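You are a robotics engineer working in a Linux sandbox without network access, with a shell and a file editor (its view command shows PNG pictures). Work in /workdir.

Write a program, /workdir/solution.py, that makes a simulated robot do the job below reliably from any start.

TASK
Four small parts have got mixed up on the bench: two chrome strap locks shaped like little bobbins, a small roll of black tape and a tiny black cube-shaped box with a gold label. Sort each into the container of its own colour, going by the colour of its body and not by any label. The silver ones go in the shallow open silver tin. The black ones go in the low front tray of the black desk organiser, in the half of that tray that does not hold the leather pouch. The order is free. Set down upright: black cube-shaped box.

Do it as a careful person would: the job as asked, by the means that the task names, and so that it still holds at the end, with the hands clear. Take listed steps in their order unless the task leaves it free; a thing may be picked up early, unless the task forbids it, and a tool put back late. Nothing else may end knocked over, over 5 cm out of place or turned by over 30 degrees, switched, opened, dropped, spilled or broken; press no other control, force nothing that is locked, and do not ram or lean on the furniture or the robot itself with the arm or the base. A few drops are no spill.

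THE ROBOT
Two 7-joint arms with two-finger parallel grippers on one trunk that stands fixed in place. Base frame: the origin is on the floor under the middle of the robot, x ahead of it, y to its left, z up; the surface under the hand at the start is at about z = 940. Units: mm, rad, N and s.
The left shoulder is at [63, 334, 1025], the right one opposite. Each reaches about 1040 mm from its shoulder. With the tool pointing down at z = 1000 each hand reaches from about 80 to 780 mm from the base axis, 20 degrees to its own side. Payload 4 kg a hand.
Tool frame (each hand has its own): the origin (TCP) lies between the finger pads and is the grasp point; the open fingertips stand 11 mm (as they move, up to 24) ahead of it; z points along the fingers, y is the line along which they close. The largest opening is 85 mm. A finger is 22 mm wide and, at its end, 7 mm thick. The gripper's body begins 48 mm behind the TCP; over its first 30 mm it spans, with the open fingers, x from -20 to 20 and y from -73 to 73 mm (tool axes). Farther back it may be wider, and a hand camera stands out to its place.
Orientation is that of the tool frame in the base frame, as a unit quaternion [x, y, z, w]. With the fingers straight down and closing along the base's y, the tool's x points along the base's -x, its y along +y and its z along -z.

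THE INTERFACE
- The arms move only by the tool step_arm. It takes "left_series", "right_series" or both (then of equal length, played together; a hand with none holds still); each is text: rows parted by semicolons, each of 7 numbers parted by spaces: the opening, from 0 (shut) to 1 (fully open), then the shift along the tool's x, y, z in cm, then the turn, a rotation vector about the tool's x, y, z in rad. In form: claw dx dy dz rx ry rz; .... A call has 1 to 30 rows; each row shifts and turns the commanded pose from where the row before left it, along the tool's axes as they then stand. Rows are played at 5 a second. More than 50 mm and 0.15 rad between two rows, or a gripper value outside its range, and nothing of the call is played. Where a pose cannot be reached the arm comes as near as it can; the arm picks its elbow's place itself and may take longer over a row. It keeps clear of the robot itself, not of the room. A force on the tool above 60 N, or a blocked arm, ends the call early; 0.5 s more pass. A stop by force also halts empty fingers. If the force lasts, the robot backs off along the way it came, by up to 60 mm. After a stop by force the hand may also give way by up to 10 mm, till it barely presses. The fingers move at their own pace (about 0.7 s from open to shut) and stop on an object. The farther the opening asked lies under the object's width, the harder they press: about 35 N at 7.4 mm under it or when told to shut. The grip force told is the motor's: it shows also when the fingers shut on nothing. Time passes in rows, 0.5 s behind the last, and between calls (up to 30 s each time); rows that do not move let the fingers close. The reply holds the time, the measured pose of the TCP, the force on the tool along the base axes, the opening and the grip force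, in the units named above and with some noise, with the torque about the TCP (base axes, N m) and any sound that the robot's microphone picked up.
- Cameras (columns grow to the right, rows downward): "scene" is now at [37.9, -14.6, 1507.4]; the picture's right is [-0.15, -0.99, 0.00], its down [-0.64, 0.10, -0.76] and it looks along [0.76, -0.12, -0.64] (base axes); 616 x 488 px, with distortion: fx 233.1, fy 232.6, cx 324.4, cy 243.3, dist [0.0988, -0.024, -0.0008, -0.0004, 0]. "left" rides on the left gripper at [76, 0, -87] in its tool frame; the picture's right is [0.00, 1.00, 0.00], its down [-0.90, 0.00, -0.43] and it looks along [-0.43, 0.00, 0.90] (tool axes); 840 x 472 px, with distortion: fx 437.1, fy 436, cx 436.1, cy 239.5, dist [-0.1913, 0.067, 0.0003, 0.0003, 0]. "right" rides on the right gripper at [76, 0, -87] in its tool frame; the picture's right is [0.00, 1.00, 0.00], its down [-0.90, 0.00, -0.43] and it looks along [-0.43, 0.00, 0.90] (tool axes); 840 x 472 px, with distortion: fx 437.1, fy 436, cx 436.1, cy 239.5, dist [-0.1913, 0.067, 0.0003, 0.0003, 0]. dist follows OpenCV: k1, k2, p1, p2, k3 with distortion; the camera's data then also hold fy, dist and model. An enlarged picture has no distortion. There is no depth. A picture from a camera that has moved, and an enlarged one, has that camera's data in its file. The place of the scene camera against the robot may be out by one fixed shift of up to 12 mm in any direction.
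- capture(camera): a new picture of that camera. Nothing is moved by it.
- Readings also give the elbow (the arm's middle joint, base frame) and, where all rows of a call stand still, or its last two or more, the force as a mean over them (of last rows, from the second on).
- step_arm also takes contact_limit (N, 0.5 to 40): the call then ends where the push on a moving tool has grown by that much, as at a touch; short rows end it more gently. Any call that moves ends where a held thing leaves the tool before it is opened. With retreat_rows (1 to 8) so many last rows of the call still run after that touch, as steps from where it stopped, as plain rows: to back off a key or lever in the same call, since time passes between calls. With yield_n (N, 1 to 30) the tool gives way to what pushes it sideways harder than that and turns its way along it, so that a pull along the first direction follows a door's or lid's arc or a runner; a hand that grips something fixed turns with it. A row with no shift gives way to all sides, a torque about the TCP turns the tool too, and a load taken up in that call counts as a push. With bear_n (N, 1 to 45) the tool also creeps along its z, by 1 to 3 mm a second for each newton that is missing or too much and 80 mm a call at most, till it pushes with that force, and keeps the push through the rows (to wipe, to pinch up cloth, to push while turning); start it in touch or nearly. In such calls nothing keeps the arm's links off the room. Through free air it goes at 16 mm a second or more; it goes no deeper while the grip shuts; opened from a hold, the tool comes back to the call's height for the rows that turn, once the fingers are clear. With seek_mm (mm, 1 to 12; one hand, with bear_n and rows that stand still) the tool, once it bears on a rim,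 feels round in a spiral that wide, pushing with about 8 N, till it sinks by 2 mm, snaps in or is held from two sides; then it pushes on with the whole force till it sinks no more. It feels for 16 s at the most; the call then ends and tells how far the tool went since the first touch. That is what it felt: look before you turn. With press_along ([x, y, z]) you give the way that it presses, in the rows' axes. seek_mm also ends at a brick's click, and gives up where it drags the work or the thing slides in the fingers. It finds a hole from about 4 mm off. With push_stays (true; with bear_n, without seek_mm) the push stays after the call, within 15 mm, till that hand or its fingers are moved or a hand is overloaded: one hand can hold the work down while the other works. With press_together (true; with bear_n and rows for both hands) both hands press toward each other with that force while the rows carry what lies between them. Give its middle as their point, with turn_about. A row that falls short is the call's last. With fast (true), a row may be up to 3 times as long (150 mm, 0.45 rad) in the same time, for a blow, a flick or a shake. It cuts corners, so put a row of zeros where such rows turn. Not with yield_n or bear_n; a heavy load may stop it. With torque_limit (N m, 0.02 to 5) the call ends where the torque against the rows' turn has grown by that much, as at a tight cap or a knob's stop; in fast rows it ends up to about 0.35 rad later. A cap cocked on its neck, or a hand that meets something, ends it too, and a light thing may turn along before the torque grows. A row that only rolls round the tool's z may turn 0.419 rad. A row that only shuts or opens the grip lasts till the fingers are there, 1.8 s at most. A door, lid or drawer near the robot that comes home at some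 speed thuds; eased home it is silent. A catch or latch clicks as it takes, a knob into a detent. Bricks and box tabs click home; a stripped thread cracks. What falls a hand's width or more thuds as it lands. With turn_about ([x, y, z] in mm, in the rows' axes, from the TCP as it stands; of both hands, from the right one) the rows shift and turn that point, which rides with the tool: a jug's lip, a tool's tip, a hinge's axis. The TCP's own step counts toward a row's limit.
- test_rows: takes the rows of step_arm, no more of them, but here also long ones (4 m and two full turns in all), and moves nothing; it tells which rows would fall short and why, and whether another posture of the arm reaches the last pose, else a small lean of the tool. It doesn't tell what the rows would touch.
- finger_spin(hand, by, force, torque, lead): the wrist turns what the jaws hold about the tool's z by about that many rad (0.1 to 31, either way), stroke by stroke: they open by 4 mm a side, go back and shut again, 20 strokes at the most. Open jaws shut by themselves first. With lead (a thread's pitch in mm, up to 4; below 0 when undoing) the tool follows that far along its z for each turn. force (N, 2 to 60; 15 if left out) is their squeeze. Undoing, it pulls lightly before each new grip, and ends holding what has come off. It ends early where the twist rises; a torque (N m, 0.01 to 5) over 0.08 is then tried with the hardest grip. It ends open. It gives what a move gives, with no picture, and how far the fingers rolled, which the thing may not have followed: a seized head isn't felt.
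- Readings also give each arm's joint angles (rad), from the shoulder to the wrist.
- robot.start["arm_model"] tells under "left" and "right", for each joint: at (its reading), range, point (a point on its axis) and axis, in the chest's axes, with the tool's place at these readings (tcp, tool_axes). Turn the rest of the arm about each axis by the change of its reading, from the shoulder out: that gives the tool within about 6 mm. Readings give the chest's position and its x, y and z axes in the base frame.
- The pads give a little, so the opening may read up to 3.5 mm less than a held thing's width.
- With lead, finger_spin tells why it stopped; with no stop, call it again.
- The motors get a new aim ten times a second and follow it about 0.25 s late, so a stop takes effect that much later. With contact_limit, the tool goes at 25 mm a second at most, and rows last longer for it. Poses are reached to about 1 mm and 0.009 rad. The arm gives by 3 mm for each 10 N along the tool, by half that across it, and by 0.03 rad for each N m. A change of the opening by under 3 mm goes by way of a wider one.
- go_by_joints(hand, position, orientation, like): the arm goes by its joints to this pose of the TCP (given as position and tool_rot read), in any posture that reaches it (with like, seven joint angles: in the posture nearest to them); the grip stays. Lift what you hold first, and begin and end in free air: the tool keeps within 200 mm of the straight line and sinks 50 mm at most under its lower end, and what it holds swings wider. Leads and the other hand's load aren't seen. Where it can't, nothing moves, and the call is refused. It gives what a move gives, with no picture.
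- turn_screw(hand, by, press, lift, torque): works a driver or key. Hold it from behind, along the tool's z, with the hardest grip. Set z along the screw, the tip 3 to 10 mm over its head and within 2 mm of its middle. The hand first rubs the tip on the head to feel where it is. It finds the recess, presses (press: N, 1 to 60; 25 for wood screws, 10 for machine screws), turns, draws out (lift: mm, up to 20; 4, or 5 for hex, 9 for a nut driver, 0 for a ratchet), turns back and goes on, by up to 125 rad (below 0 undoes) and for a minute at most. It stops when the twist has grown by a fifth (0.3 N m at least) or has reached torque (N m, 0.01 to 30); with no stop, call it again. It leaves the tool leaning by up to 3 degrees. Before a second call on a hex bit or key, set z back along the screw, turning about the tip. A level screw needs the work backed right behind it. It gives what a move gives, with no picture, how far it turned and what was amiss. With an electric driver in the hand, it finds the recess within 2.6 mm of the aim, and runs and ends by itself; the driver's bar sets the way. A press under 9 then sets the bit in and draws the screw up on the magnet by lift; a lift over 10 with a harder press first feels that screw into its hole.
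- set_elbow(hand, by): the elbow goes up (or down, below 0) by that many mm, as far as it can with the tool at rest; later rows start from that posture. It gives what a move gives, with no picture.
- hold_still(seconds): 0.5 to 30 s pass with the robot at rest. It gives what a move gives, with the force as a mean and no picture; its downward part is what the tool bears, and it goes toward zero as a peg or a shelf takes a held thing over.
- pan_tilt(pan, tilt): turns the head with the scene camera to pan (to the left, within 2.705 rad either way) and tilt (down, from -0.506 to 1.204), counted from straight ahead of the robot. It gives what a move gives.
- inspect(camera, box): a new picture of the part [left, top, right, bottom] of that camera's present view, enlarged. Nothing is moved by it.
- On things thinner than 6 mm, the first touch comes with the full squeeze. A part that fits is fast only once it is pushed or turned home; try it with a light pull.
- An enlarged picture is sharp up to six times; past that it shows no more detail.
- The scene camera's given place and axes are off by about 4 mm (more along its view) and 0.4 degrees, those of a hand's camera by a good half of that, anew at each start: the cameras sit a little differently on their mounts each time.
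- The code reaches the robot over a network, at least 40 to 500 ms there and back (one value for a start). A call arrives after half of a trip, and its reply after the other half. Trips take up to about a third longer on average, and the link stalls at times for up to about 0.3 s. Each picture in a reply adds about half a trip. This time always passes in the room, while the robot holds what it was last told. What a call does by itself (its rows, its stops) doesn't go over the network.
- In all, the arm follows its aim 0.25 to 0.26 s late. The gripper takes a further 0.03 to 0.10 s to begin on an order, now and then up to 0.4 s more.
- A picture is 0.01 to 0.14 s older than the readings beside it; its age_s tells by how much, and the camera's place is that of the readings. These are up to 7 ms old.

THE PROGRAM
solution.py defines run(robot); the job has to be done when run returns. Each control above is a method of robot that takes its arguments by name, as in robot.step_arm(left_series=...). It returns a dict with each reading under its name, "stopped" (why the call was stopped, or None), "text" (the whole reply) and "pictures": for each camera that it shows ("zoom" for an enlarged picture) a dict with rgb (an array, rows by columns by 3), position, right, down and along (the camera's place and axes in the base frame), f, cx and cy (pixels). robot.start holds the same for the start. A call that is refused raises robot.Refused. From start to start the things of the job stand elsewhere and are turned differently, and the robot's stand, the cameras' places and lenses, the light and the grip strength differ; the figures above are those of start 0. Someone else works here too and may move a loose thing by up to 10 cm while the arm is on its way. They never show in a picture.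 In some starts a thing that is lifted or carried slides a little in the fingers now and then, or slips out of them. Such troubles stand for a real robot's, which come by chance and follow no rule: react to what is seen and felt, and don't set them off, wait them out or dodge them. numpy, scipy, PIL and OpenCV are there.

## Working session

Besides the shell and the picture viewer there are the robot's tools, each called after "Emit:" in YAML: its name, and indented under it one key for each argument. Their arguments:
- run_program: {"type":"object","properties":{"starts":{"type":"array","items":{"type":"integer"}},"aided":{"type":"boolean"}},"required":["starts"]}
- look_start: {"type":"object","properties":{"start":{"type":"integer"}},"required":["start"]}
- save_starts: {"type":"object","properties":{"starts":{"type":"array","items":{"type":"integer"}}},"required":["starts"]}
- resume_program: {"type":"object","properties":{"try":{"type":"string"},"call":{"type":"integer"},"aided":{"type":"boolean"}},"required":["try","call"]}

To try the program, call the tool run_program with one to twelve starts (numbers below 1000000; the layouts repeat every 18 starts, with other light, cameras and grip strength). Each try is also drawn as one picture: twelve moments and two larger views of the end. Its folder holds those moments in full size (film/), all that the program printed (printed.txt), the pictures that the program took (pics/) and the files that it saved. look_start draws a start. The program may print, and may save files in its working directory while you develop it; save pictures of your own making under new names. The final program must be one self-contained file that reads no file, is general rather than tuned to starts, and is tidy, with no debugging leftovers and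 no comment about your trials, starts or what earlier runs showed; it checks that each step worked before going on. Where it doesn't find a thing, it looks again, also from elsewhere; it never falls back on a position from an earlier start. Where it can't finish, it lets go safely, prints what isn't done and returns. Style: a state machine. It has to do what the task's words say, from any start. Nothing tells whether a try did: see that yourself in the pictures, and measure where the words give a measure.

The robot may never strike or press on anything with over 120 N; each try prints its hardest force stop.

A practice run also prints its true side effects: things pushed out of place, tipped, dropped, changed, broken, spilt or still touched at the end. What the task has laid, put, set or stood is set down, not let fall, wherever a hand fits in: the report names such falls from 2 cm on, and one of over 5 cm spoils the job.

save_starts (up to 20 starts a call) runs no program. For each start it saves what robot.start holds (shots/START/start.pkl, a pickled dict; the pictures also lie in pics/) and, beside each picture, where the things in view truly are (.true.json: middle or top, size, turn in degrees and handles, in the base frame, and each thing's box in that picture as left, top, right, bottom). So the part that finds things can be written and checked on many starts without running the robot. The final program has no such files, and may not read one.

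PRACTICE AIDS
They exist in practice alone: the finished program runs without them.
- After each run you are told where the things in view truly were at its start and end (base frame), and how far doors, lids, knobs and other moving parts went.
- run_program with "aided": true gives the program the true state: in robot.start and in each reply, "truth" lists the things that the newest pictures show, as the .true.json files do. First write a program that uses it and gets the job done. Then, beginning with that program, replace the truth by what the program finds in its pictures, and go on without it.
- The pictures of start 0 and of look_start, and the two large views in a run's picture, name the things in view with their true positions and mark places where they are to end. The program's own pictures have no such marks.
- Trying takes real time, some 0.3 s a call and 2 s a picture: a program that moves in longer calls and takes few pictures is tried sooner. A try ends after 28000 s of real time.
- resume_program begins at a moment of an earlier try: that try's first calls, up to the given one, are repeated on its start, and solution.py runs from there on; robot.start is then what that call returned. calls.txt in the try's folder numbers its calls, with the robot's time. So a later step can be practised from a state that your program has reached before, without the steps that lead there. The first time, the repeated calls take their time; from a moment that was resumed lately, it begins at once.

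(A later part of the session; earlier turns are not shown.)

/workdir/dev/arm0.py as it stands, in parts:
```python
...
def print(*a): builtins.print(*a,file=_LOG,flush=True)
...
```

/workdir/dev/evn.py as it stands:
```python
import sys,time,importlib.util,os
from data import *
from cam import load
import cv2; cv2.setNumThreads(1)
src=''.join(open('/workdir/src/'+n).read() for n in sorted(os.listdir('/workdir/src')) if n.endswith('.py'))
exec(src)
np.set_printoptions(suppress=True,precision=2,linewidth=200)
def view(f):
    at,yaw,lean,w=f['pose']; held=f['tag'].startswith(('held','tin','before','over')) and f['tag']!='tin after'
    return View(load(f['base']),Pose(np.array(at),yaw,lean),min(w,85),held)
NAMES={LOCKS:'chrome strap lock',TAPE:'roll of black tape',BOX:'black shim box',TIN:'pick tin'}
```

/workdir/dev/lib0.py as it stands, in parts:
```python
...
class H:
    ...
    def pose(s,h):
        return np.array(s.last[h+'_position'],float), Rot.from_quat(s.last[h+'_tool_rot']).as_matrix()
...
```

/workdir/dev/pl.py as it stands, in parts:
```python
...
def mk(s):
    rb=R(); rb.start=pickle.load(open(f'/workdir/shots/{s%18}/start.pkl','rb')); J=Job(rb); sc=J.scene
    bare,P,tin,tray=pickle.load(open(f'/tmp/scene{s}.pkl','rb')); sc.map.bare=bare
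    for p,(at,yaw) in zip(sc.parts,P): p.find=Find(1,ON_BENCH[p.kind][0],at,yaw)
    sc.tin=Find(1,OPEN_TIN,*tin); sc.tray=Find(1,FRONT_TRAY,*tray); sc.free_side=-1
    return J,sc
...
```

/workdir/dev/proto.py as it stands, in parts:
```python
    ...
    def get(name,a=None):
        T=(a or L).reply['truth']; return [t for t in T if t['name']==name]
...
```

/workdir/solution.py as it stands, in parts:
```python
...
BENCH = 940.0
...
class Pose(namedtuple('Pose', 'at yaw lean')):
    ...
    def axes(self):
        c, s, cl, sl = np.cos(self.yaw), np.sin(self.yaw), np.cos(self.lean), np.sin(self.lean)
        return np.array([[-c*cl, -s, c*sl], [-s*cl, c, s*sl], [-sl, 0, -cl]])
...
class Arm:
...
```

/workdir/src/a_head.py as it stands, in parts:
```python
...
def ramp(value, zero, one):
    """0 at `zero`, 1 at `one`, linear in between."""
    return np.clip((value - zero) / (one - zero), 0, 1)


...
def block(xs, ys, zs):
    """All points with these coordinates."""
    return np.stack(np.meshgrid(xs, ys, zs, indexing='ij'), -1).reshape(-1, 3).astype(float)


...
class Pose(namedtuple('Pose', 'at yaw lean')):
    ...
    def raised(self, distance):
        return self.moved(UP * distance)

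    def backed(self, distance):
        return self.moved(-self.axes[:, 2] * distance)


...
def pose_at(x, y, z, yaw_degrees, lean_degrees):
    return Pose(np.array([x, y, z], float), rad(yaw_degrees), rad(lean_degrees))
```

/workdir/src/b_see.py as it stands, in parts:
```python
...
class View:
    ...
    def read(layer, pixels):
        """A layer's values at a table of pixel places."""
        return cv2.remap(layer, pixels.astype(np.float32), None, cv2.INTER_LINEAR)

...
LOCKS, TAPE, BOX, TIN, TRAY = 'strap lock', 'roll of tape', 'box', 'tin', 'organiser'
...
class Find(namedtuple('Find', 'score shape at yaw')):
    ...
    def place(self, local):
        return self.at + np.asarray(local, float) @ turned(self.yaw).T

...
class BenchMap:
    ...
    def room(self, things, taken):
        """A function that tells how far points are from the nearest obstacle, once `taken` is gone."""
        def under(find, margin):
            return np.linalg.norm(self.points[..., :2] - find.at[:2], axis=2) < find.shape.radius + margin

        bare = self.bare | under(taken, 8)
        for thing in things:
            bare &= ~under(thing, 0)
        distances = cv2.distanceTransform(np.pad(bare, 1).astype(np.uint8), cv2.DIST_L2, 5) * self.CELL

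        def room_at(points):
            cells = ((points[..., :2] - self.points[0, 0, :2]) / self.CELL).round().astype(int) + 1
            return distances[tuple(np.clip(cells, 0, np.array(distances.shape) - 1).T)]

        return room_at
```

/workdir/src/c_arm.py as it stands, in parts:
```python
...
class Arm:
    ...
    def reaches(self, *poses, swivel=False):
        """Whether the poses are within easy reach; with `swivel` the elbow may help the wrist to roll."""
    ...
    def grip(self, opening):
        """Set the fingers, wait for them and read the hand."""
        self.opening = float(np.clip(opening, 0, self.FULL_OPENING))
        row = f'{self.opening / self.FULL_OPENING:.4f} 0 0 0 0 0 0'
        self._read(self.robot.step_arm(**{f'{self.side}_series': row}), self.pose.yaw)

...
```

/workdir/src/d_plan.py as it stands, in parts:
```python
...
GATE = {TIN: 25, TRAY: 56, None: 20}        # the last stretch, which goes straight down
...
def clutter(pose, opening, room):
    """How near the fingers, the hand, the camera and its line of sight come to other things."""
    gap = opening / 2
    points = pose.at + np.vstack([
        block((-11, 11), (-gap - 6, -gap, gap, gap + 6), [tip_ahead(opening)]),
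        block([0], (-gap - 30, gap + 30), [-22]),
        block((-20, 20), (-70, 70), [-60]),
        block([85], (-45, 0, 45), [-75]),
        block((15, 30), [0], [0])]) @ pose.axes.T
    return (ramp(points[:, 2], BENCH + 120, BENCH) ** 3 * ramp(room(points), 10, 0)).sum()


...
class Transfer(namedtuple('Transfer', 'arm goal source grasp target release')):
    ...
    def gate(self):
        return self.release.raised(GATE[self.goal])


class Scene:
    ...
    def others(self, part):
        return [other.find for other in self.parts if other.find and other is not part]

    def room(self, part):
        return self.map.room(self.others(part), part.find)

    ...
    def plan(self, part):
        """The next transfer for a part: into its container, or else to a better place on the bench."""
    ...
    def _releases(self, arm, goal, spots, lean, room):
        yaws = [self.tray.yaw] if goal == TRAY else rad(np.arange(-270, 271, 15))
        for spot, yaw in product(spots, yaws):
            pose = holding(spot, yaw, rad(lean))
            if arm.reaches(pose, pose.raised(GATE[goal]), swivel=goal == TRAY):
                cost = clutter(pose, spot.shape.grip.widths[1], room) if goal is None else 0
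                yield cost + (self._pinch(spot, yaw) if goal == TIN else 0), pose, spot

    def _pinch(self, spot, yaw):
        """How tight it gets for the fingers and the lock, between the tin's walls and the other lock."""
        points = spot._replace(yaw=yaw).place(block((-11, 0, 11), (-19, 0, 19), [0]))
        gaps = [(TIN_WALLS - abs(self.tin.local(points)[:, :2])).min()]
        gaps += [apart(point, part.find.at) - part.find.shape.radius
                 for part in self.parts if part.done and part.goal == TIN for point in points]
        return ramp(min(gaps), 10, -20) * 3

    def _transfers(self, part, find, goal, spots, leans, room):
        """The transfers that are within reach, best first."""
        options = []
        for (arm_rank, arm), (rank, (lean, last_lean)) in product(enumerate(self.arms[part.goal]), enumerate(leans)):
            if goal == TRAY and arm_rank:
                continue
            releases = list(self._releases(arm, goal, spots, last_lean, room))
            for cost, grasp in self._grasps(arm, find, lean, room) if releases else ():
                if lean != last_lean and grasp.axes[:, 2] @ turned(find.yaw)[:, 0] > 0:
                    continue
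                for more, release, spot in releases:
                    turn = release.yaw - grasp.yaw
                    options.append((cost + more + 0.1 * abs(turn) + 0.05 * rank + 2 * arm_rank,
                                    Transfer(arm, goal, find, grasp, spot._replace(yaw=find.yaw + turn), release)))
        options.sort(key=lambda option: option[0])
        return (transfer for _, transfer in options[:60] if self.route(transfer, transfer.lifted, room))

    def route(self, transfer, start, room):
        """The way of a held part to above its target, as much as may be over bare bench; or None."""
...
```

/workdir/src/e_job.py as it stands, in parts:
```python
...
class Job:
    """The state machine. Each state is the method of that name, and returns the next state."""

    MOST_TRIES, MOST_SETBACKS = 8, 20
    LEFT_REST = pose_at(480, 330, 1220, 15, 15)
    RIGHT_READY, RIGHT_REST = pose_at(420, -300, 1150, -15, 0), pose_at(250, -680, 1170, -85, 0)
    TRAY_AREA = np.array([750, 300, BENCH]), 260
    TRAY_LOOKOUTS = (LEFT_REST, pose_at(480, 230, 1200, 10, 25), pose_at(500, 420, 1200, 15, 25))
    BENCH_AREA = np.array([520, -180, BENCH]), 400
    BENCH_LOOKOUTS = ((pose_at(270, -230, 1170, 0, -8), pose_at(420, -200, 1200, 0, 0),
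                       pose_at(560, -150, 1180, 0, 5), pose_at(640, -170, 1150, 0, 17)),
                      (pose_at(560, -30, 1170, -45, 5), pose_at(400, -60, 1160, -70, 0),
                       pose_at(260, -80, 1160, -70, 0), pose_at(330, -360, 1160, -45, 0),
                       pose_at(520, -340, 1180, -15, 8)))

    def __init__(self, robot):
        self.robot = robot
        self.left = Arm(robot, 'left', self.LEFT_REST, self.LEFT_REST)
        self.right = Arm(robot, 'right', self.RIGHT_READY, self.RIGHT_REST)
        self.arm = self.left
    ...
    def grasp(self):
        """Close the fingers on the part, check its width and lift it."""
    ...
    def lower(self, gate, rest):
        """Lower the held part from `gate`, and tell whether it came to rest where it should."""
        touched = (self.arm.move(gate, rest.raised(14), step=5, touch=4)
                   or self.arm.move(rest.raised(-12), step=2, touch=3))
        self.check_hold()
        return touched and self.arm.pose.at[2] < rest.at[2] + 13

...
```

View /tmp/a.png

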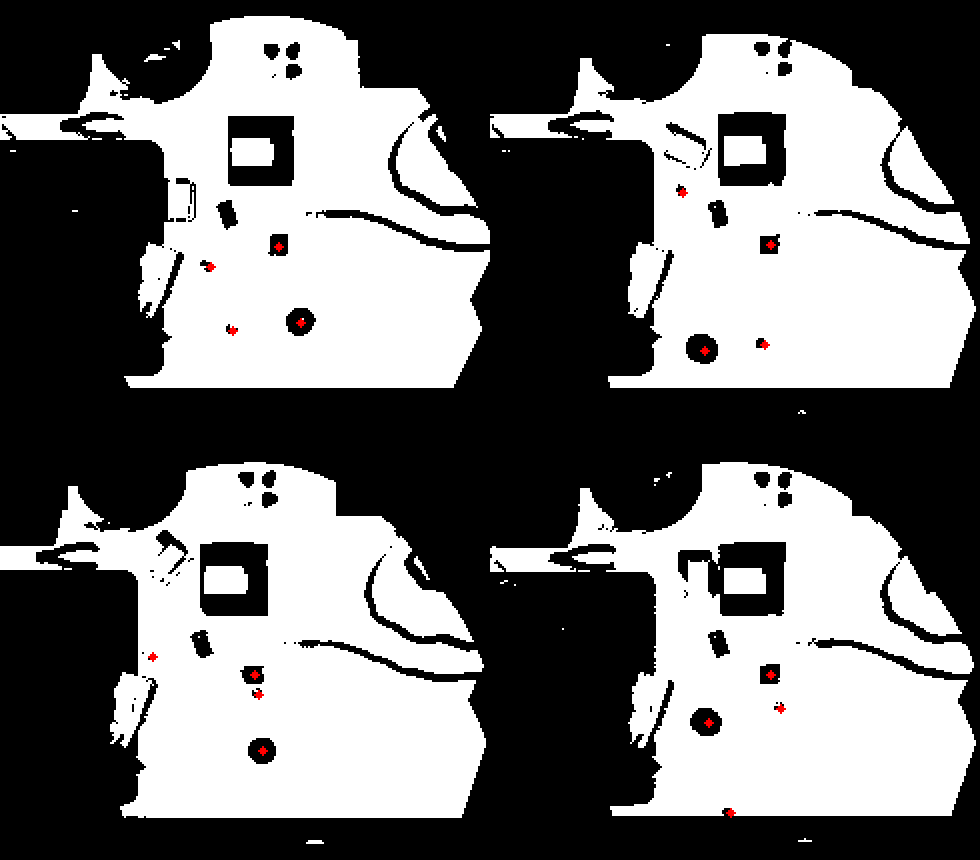

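```bash
cd /workdir; python3 - <<'E'
def sub(fn,*pairs):
    s=open(fn).read()
    for a,b in pairs:
        assert s.count(a)==1,(fn,a,s.count(a))
        s=s.replace(a,b)
    open(fn,'w').write(s)
sub('src/b_see.py',('''        def under(find, margin):
            return np.linalg.norm(self.points[..., :2] - find.at[:2], axis=2) < find.shape.radius + margin

        bare = self.bare | under(taken, 8)
        for thing in things:
            bare &= ~under(thing, 0)
        distances = cv2.distanceTransform(np.pad(bare, 1).astype(np.uint8), cv2.DIST_L2, 5) * self.CELL

        def room_at(points):
            cells = ((points[..., :2] - self.points[0, 0, :2]) / self.CELL).round().astype(int) + 1
            return distances[tuple(np.clip(cells, 0, np.array(distances.shape) - 1).T)]

        return room_at
''','''        gone = np.linalg.norm(self.points[..., :2] - taken.at[:2], axis=2) < taken.shape.radius + 12
        bare = (self.bare | gone).astype(np.uint8)
        for thing in things:
            outline = self._cells(thing.place(np.vstack(thing.shape.pieces)))
            cv2.fillConvexPoly(bare, cv2.convexHull(outline[:, ::-1].copy()), 0)
        distances = cv2.distanceTransform(bare, cv2.DIST_L2, 5) * self.CELL
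        return lambda points: distances[tuple(self._cells(points).T)]

    def _cells(self, points):
        cells = ((points[..., :2] - self.points[0, 0, :2]) / self.CELL).round()
        return np.clip(cells, 0, np.array(self.bare.shape) - 1).astype(np.int32)
'''))
sub('src/d_plan.py',
('return self.map.room(self.others(part), part.find)','return self.map.room(self.others(part) + ([self.tin] if self.tin else []), part.find)'),
('''            if arm.reaches(pose, pose.raised(GATE[goal]), swivel=goal == TRAY):
                cost = clutter(pose, spot.shape.grip.widths[1], room) if goal is None else 0
                yield cost + (self._pinch(spot, yaw) if goal == TIN else 0), pose, spot
''','''            gate = pose.raised(GATE[goal])
            if goal == TRAY and arm.reaches(pose, gate, swivel=True):
                yield 0, pose, spot
            elif arm.reaches(pose, gate, gate.backed(60)):
                pinch = self._pinch(spot, yaw) if goal == TIN else 0
                yield pinch + clutter(pose, spot.shape.grip.widths[1], room, goal == TIN), pose, spot
'''),
('''        for (arm_rank, arm), (rank, (lean, last_lean)) in product(enumerate(self.arms[part.goal]), enumerate(leans)):
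''','''        for (arm_rank, arm), (lean, last_lean) in product(enumerate(self.arms[part.goal]), leans):
'''),
("0.05 * rank + 2 * arm_rank","(last_lean / 40) ** 2 + 2 * arm_rank"),
)
s=open('src/d_plan.py').read()
s=s.replace(", room, goal == TIN), pose, spot",", room), pose, spot")
open('src/d_plan.py','w').write(s)
sub('src/e_job.py',("pose_at(560, -30, 1170, -45, 5)","pose_at(530, -40, 1170, -30, 12)"),("pose_at(500, 420, 1200, 15, 25)","pose_at(500, 420, 1200, 30, 25)"))
E
cat > dev/pl2.py <<'E'
from pl import *
from multiprocessing import Pool
def job(s):
    J,sc=mk(s); o=f'{s:2d}'; t0=time.time()
    for p in sc.parts:
        t=sc.plan(p)
        if not t: o+=' | NONE'; continue
        rt=sc.route(t,t.lifted,sc.room(p))
        o+=f" | {t.arm.side[0]} {str(t.goal)[:3]} y{np.degrees(t.grasp.yaw):.0f}>{np.degrees(t.release.yaw):.0f} l{np.degrees(t.grasp.lean):.0f}"
        if t.goal==TIN: o+=f" p{sc._pinch(t.target,t.release.yaw):.1f}"
        else: o+=f" v{rt[0].at[:2].round()}"
        p.find=t.target; p.done=True
    return o+f' {time.time()-t0:.1f}s'
if __name__=='__main__':
    J,sc=mk(0); print([J.right.reaches(p) for p in sum(J.BENCH_LOOKOUTS,())],[J.left.reaches(p) for p in J.TRAY_LOOKOUTS])
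    for o in Pool(2).map(job,range(18)): print(o)
E
cd dev; python3 pl2.py
```

```text
[True, True, True, True, True, True, True, True, True] [True, True, True]
 0 | r tin y0>0 l16 p0.0 | r tin y0>0 l16 p0.0 | l org y0>-0 l14 v[621. -52.] | l org y0>-0 l18 v[690. -30.] 1.0s
 1 | r tin y0>-15 l16 p0.1 | r tin y-195>-195 l16 p0.1 | l org y0>-0 l14 v[443. -95.] | l org y0>-0 l18 v[639. -82.] 1.1s
 2 | r tin y0>0 l24 p0.1 | r tin y0>0 l16 p0.1 | l org y0>-0 l14 v[599. -79.] | l org y0>-0 l26 v[ 443. -200.] 0.9s
 3 | r tin y0>-15 l16 p0.1 | r tin y-30>-15 l8 p0.1 | l org y-45>0 l14 v[ 494. -109.] | l org y0>0 l26 v[ 483. -121.] 1.1s
 4 | r tin y-30>-30 l16 p0.0 | r tin y-30>-30 l8 p0.0 | l org y-15>0 l14 v[ 527. -123.] | l org y0>0 l18 v[ 441. -120.] 1.2s
 5 | r tin y-15>0 l16 p0.0 | r tin y0>0 l16 p0.0 | l org y0>-0 l14 v[471. -34.] | l org y0>-0 l18 v[438. -70.] 0.7s
 6 | r tin y15>15 l24 p0.2 | r tin y15>15 l24 p0.2 | l org y-30>-0 l17 v[653. -28.] | l org y1>-0 l18 v[538. -71.] 0.8s
 7 | r tin y-270>-255 l24 p0.0 | r tin y-75>-75 l8 p0.0 | l org y0>1 l14 v[ 498. -104.] | l org y0>1 l26 v[ 484. -119.] 1.3s
 8 | r tin y-255>-270 l24 p0.0 | r tin y-90>-90 l8 p0.0 | l org y0>0 l14 v[ 412. -131.] | l org y0>0 l18 v[441. -69.] 1.5s
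 9 | r tin y15>30 l16 p0.0 | r tin y-15>30 l16 p0.0 | l org y0>-0 l14 v[547. -44.] | l org y1>-0 l18 v[643. -29.] 1.7s
10 | r tin y-75>15 l16 p0.6 | r tin y15>15 l16 p0.6 | l org y0>0 l14 v[501.  -7.] | l org y0>0 l18 v[451. -61.] 0.9s
11 | r tin y0>-30 l16 p0.5 | r tin y-30>-30 l16 p0.5 | l org y15>-0 l14 v[473. -87.] | l org y0>-0 l18 v[ 451. -109.] 1.0s
12 | r tin y0>0 l16 p0.2 | r tin y15>15 l24 p0.1 | l org y0>0 l17 v[596. -52.] | l org y0>0 l22 v[537. -71.] 0.7s
13 | r tin y0>-30 l24 p0.2 | r tin y-270>-270 l32 p0.7 | l org y0>1 l14 v[542.  10.] | l org y0>1 l18 v[ 451. -101.] 0.6s
14 | r tin y-165>-15 l40 p0.2 | r tin y0>0 l16 p-0.0 | l org y0>0 l14 v[567. -49.] | l org y0>0 l18 v[488. -71.] 0.7s
15 | r tin y-30>-30 l24 p0.7 | r tin y-15>-15 l24 p0.7 | l org y-45>0 l20 v[581. -80.] | l org y0>0 l30 v[ 486. -204.] 0.6s
16 | r tin y-30>-15 l24 p0.7 | r tin y-15>0 l24 p0.6 | l org y0>0 l20 v[633. -55.] | l org y0>0 l22 v[538. -69.] 0.6s
17 | r tin y-30>-30 l16 p0.1 | r tin y-30>-30 l16 p0.1 | l org y0>0 l14 v[555. -20.] | l org y0>0 l18 v[ 451. -149.] 1.0s
```

```bash
cd /workdir; cat > dev/sub.py <<'E'
def sub(fn,*pairs):
    fn='/workdir/src/'+fn; s=open(fn).read()
    for a,b in pairs:
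        assert s.count(a)==1,(fn,a,s.count(a))
        s=s.replace(a,b)
    open(fn,'w').write(s)
E
cd dev; python3 - <<'E'
from sub import sub
sub('d_plan.py',("block((15, 30), [0], [0])]) @ pose.axes.T","[[15, 0, -5], [28, 0, -25]]]) @ pose.axes.T"),("ramp(points[:, 2], BENCH + 120, BENCH) ** 3","ramp(points[:, 2], BENCH + 110, BENCH + 30) ** 3"),
("pinch + clutter(pose,","pinch + 0.3 * clutter(pose,"))
E
python3 pl2.py
cat > trace.py <<'E'


# ======== development trace (not part of the final program)
import builtins as _b, time as _t
_LOG = open('log.txt', 'w')
def _log(*a): _b.print(*a, file=_LOG, flush=True)
def print(*a): _log('>>', *a); _b.print(*a)
def _p(p): return f'{np.round(p.at).astype(int)} y{np.degrees(p.yaw):.0f} l{np.degrees(p.lean):.0f}'
def _f(f): return f and f'{f.shape.kind}{"(lying)" * f.shape.lying} {f.score:.2f} {np.round(f.at, 1)} {np.degrees(f.yaw):.0f}'
_n = [0]
_read0 = Arm._read
def _read(s, reply, y):
    _read0(s, reply, y); s.reply = reply
Arm._read = _read
def _wrap_arm(name):
    f = getattr(Arm, name)
    def g(s, *a, **k):
        try:
            r = f(s, *a, **k); return r
        finally:
            R = s.reply
            goal = _p(a[-1]) if a and isinstance(a[-1], Pose) else a
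            _log(f"    {name} {s.side} t={R['time']} goal {goal} at {_p(s.pose)} w {s.width} g {R[s.side + '_gripper_force']} F {R[s.side + '_contact_force']} q {np.round(R[s.side + '_joint angles'], 2)} {(R.get('stopped') or '')[:90]}")
    setattr(Arm, name, g)
for _name in ('move', 'swing', 'grip'): _wrap_arm(_name)
_look0 = Arm.look
_POSES = []
def _look(s):
    import json
    _n[0] += 1; _POSES.append([list(s.pose.at), s.pose.yaw, s.pose.lean, s.width, bool(s.holds)]); json.dump(_POSES, open('poses.json', 'w'))
    _log(f'    look #{_n[0]}'); return _look0(s)
Arm.look = _look
def _wrap_state(name):
    f = getattr(Job, name)
    def g(s):
        _log(name.upper()); t0 = _t.process_time()
        r = f(s)
        sc = s.scene
        if name in ('survey', 'verify', 'search'): _log('  tin', _f(sc.tin), '|', ' | '.join(f'{_f(p.find)} {p.done}' for p in sc.parts), f'cpu {_t.process_time() - t0:.0f}')
        if name == 'find_tray': _log('  tray', _f(sc.tray), sc.free_side)
        if name in ('choose', 'approach', 'check_tin') and s.transfer: T = s.transfer; _log('  ', T.arm.side, T.goal, _f(T.source), 'grasp', _p(T.grasp), 'release', _p(T.release))
        return r
    setattr(Job, name, g)
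for _s in State: _wrap_state(_s.name.lower())
E
cat > mk.sh <<'E'
#!/bin/bash
cd /workdir; cat src/*.py "$@" > solution.py; python3 -c "import ast;ast.parse(open('solution.py').read())" && wc -l solution.py
E
chmod +x mk.sh; ./mk.sh dev/trace.py
```

```text
[True, True, True, True, True, True, True, True, True] [True, True, True]
 0 | r tin y0>0 l8 p0.0 | r tin y0>0 l0 p0.0 | l org y0>-0 l14 v[621. -52.] | l org y0>-0 l18 v[690. -30.] 1.4s
 1 | r tin y-15>-15 l0 p0.1 | r tin y-15>-15 l0 p0.1 | l org y0>-0 l14 v[443. -95.] | l org y0>-0 l18 v[639. -82.] 1.4s
 2 | r tin y0>0 l8 p0.1 | r tin y-60>0 l16 p0.1 | l org y0>-0 l14 v[599. -79.] | l org y0>-0 l26 v[ 443. -200.] 0.7s
 3 | r tin y-45>-15 l0 p0.1 | r tin y-30>-15 l8 p0.1 | l org y-45>0 l14 v[ 494. -109.] | l org y0>0 l26 v[ 483. -121.] 0.9s
 4 | r tin y-30>-30 l0 p0.0 | r tin y-30>-30 l0 p0.0 | l org y30>0 l14 v[568. -89.] | l org y0>0 l18 v[ 441. -120.] 1.1s
 5 | r tin y-15>0 l0 p0.0 | r tin y0>0 l8 p0.0 | l org y0>-0 l14 v[471. -34.] | l org y0>-0 l18 v[438. -70.] 1.2s
 6 | r tin y0>0 l16 p0.5 | r tin y0>0 l16 p0.5 | l org y60>-0 l17 v[617. -42.] | l org y1>-0 l18 v[538. -71.] 0.9s
 7 | r tin y-75>-75 l0 p0.0 | r tin y-75>-75 l0 p0.0 | l org y15>1 l14 v[ 498. -106.] | l org y0>1 l26 v[ 484. -119.] 1.0s
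 8 | r tin y-90>-90 l0 p0.0 | r tin y-90>-90 l0 p0.0 | l org y0>0 l14 v[ 412. -131.] | l org y0>0 l18 v[441. -69.] 1.3s
 9 | r tin y15>30 l0 p0.0 | r tin y-150>-150 l0 p0.0 | l org y0>-0 l14 v[547. -44.] | l org y1>-0 l18 v[643. -29.] 1.2s
10 | r tin y-75>15 l16 p0.6 | r tin y15>15 l16 p0.6 | l org y0>0 l14 v[501.  -7.] | l org y0>0 l18 v[451. -61.] 0.7s
11 | r tin y-30>-30 l8 p0.5 | r tin y-30>-30 l8 p0.5 | l org y30>-0 l14 v[514. -49.] | l org y0>-0 l18 v[ 451. -109.] 0.9s
12 | r tin y-15>0 l8 p0.2 | r tin y0>0 l16 p0.2 | l org y15>0 l17 v[636. -15.] | l org y0>0 l22 v[537. -71.] 1.0s
13 | r tin y0>-15 l16 p0.4 | r tin y-285>0 l16 p0.6 | l org y0>1 l14 v[542.  10.] | l org y0>1 l18 v[ 451. -101.] 1.3s
14 | r tin y-150>-180 l0 p-0.0 | r tin y0>0 l8 p-0.0 | l org y0>0 l14 v[567. -49.] | l org y0>0 l18 v[488. -71.] 0.9s
15 | r tin y-30>-30 l24 p0.7 | r tin y-15>-15 l24 p0.7 | l org y-45>0 l20 v[581. -80.] | l org y0>0 l30 v[ 486. -204.] 0.5s
16 | r tin y-30>0 l24 p0.6 | r tin y-15>0 l24 p0.6 | l org y0>0 l20 v[633. -55.] | l org y0>0 l22 v[538. -69.] 0.6s
17 | r tin y-30>-30 l8 p0.1 | r tin y-30>-30 l8 p0.1 | l org y0>0 l14 v[555. -20.] | l org y0>0 l18 v[ 451. -149.] 1.0s
1247 solution.py
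```

Emit:
run_program:
  starts: [0,12]

```text
start 0: the program ran to its end; ended at 173 s after 80 calls; force stops 0; side effects: none; picture: runs/009_start0/film.png
truly, at the start (base frame, mm): chrome strap lock middle [302.0, -126.0, 952.0], turned -149.0 degrees; pick tin middle [558.0, -22.0, 950.0], turned -1.0 degrees; chrome strap lock middle [427.0, -81.0, 952.0], turned 67.0 degrees; roll of black tape middle [317.0, -263.0, 949.0], turned 43.0 degrees; organiser front tray top [766.0, 260.0, 944.0], turned 0.0 degrees; black shim box middle [470.0, -220.0, 959.0], turned 0.0 degrees; seventh string fine tuner middle [368.0, 138.0, 1011.0], turned to -0.0 degrees (shut -900.0, open 900.0); sixth string fine tuner middle [378.0, 137.0, 1010.0], turned to -0.0 degrees (shut -900.0, open 900.0); fifth string fine tuner middle [389.0, 136.0, 1010.0], turned to -0.0 degrees (shut -900.0, open 900.0); fourth string fine tuner middle [399.0, 135.0, 1010.0], turned to -0.0 degrees (shut -900.0, open 900.0); third string fine tuner middle [410.0, 134.0, 1010.0], turned to -0.0 degrees (shut -900.0, open 900.0); second string fine tuner middle [420.0, 132.0, 1010.0], turned to -0.0 degrees (shut -900.0, open 900.0); first string fine tuner middle [431.0, 131.0, 1011.0], turned to -0.0 degrees (shut -900.0, open 900.0); floating bridge middle [401.0, 157.0, 1002.0], turned to 0.0 degrees (shut 0.0, open 11.0); tremolo arm middle [506.0, 172.0, 1040.0], turned to 0.1 degrees (shut 0.0, open -100.0); guitar volume knob middle [485.0, 164.0, 1009.0], turned to 0.0 degrees (shut 0.0, open 300.0)
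truly, at the end (base frame, mm): chrome strap lock middle [539.0, -22.0, 956.0], turned -149.0 degrees; pick tin middle [558.0, -22.0, 950.0], turned -1.0 degrees; chrome strap lock middle [575.0, -20.0, 956.0], turned 51.0 degrees; roll of black tape middle [763.0, 281.0, 957.0], turned 42.0 degrees; organiser front tray top [766.0, 260.0, 944.0], turned 0.0 degrees; black shim box middle [757.0, 232.0, 967.0], turned 0.0 degrees; high e string middle [453.0, 491.0, 1055.0], slid to -0.0 (shut 0.0, open 3.0); electric guitar middle [427.0, 546.0, 1024.0], turned -4.0 degrees; high b string middle [444.0, 492.0, 1055.0], slid to -0.0 (shut 0.0, open 3.0); third string middle [436.0, 493.0, 1055.0], slid to -0.0 (shut 0.0, open 3.0); tremolo arm middle [506.0, 172.0, 1040.0], turned to 0.1 degrees (shut 0.0, open -100.0); fifth string middle [418.0, 494.0, 1055.0], slid to -0.0 (shut 0.0, open 3.0); low e string middle [410.0, 494.0, 1055.0], slid to -0.0 (shut 0.0, open 3.0); low b string middle [401.0, 495.0, 1055.0], slid to -0.0 (shut 0.0, open 3.0); guitar volume knob middle [485.0, 164.0, 1009.0], turned to 0.0 degrees (shut 0.0, open 300.0); rubber work mat middle [444.0, 391.0, 941.0], turned 0.0 degrees
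truly, parts that move: seventh string fine tuner turns from -900 (shut) to 900 (open) degrees: -0 at the start, -0 to -0 on the way, -0 at the end; sixth string fine tuner turns from -900 (shut) to 900 (open) degrees: -0 at the start, -0 to -0 on the way, -0 at the end; fifth string fine tuner turns from -900 (shut) to 900 (open) degrees: -0 at the start, -0 to -0 on the way, -0 at the end; fourth string fine tuner turns from -900 (shut) to 900 (open) degrees: -0 at the start, -0 to -0 on the way, -0 at the end; third string fine tuner turns from -900 (shut) to 900 (open) degrees: -0 at the start, -0 to -0 on the way, -0 at the end; second string fine tuner turns from -900 (shut) to 900 (open) degrees: -0 at the start, -0 to -0 on the way, -0 at the end; first string fine tuner turns from -900 (shut) to 900 (open) degrees: -0 at the start, -0 to -0 on the way, -0 at the end; floating bridge turns from 0 (shut) to 11 (open) degrees: 0 at the start, 0 to 0 on the way, 0 at the end
All four parts are in their containers.

start 12: the program ran to its end; ended at 148 s after 78 calls; force stops 0; side effects: none; picture: runs/009_start12/film.png
truly, at the start (base frame, mm): chrome strap lock middle [302.0, -96.0, 952.0], turned 20.0 degrees; pick tin middle [699.0, -64.0, 950.0], turned 11.0 degrees; chrome strap lock middle [366.0, -86.0, 952.0], turned 25.0 degrees; roll of black tape middle [300.0, -181.0, 949.0], turned -89.0 degrees; black shim box middle [520.0, -220.0, 959.0], turned 0.0 degrees; seventh string fine tuner middle [418.0, 138.0, 1011.0], turned to -0.0 degrees (shut -900.0, open 900.0); sixth string fine tuner middle [428.0, 137.0, 1010.0], turned to -0.0 degrees (shut -900.0, open 900.0); fifth string fine tuner middle [439.0, 136.0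, 1010.0], turned to -0.0 degrees (shut -900.0, open 900.0); fourth string fine tuner middle [449.0, 135.0, 1010.0], turned to -0.0 degrees (shut -900.0, open 900.0); third string fine tuner middle [460.0, 134.0, 1010.0], turned to -0.0 degrees (shut -900.0, open 900.0); second string fine tuner middle [470.0, 132.0, 1010.0], turned to -0.0 degrees (shut -900.0, open 900.0); first string fine tuner middle [481.0, 131.0, 1011.0], turned to -0.0 degrees (shut -900.0, open 900.0); floating bridge middle [451.0, 157.0, 1002.0], turned to 0.0 degrees (shut 0.0, open 11.0); strap button middle [443.0, 58.0, 966.0], turned to -0.0 degrees (shut 0.0, open 360.0); strap button screw middle [443.0, 56.0, 965.0], turned to 0.0 degrees (shut 0.0, open 720.0); pale green cloth middle [342.0, 41.0, 949.0], its own corners [[354.0, 79.0, 945.0], [390.0, 48.0, 965.0], [334.0, -10.0, 943.0], [290.0, 36.0, 946.0]], 98% lying open
truly, at the end (base frame, mm): chrome strap lock middle [682.0, -69.0, 956.0], turned 35.0 degrees; pick tin middle [699.0, -64.0, 950.0], turned 11.0 degrees; chrome strap lock middle [716.0, -60.0, 956.0], turned 25.0 degrees; roll of black tape middle [813.0, 285.0, 957.0], turned -81.0 degrees; organiser front tray top [816.0, 260.0, 944.0], turned 0.0 degrees; black shim box middle [812.0, 234.0, 967.0], turned 0.0 degrees; electric guitar middle [477.0, 546.0, 1024.0], turned -4.0 degrees; high b string middle [494.0, 492.0, 1055.0], slid to -0.0 (shut 0.0, open 3.0); third string middle [486.0, 493.0, 1055.0], slid to -0.0 (shut 0.0, open 3.0); high e string middle [503.0, 491.0, 1055.0], slid to -0.0 (shut 0.0, open 3.0); fourth string middle [477.0, 493.0, 1055.0], slid to -0.0 (shut 0.0, open 3.0); fifth string middle [468.0, 494.0, 1055.0], slid to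 -0.0 (shut 0.0, open 3.0); low e string middle [460.0, 494.0, 1055.0], slid to -0.0 (shut 0.0, open 3.0); low b string middle [451.0, 495.0, 1055.0], slid to -0.0 (shut 0.0, open 3.0); tremolo arm middle [556.0, 172.0, 1040.0], turned to 0.1 degrees (shut 0.0, open -100.0); guitar volume knob middle [535.0, 164.0, 1009.0], turned to 0.0 degrees (shut 0.0, open 300.0)
truly, parts that move: seventh string fine tuner turns from -900 (shut) to 900 (open) degrees: -0 at the start, -0 to -0 on the way, -0 at the end; sixth string fine tuner turns from -900 (shut) to 900 (open) degrees: -0 at the start, -0 to -0 on the way, -0 at the end; fifth string fine tuner turns from -900 (shut) to 900 (open) degrees: -0 at the start, -0 to -0 on the way, -0 at the end; fourth string fine tuner turns from -900 (shut) to 900 (open) degrees: -0 at the start, -0 to -0 on the way, -0 at the end; third string fine tuner turns from -900 (shut) to 900 (open) degrees: -0 at the start, -0 to -0 on the way, -0 at the end; second string fine tuner turns from -900 (shut) to 900 (open) degrees: -0 at the start, -0 to -0 on the way, -0 at the end; first string fine tuner turns from -900 (shut) to 900 (open) degrees: -0 at the start, -0 to -0 on the way, -0 at the end; floating bridge turns from 0 (shut) to 11 (open) degrees: 0 at the start, 0 to 0 on the way, 0 at the end
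All four parts are in their containers.
```

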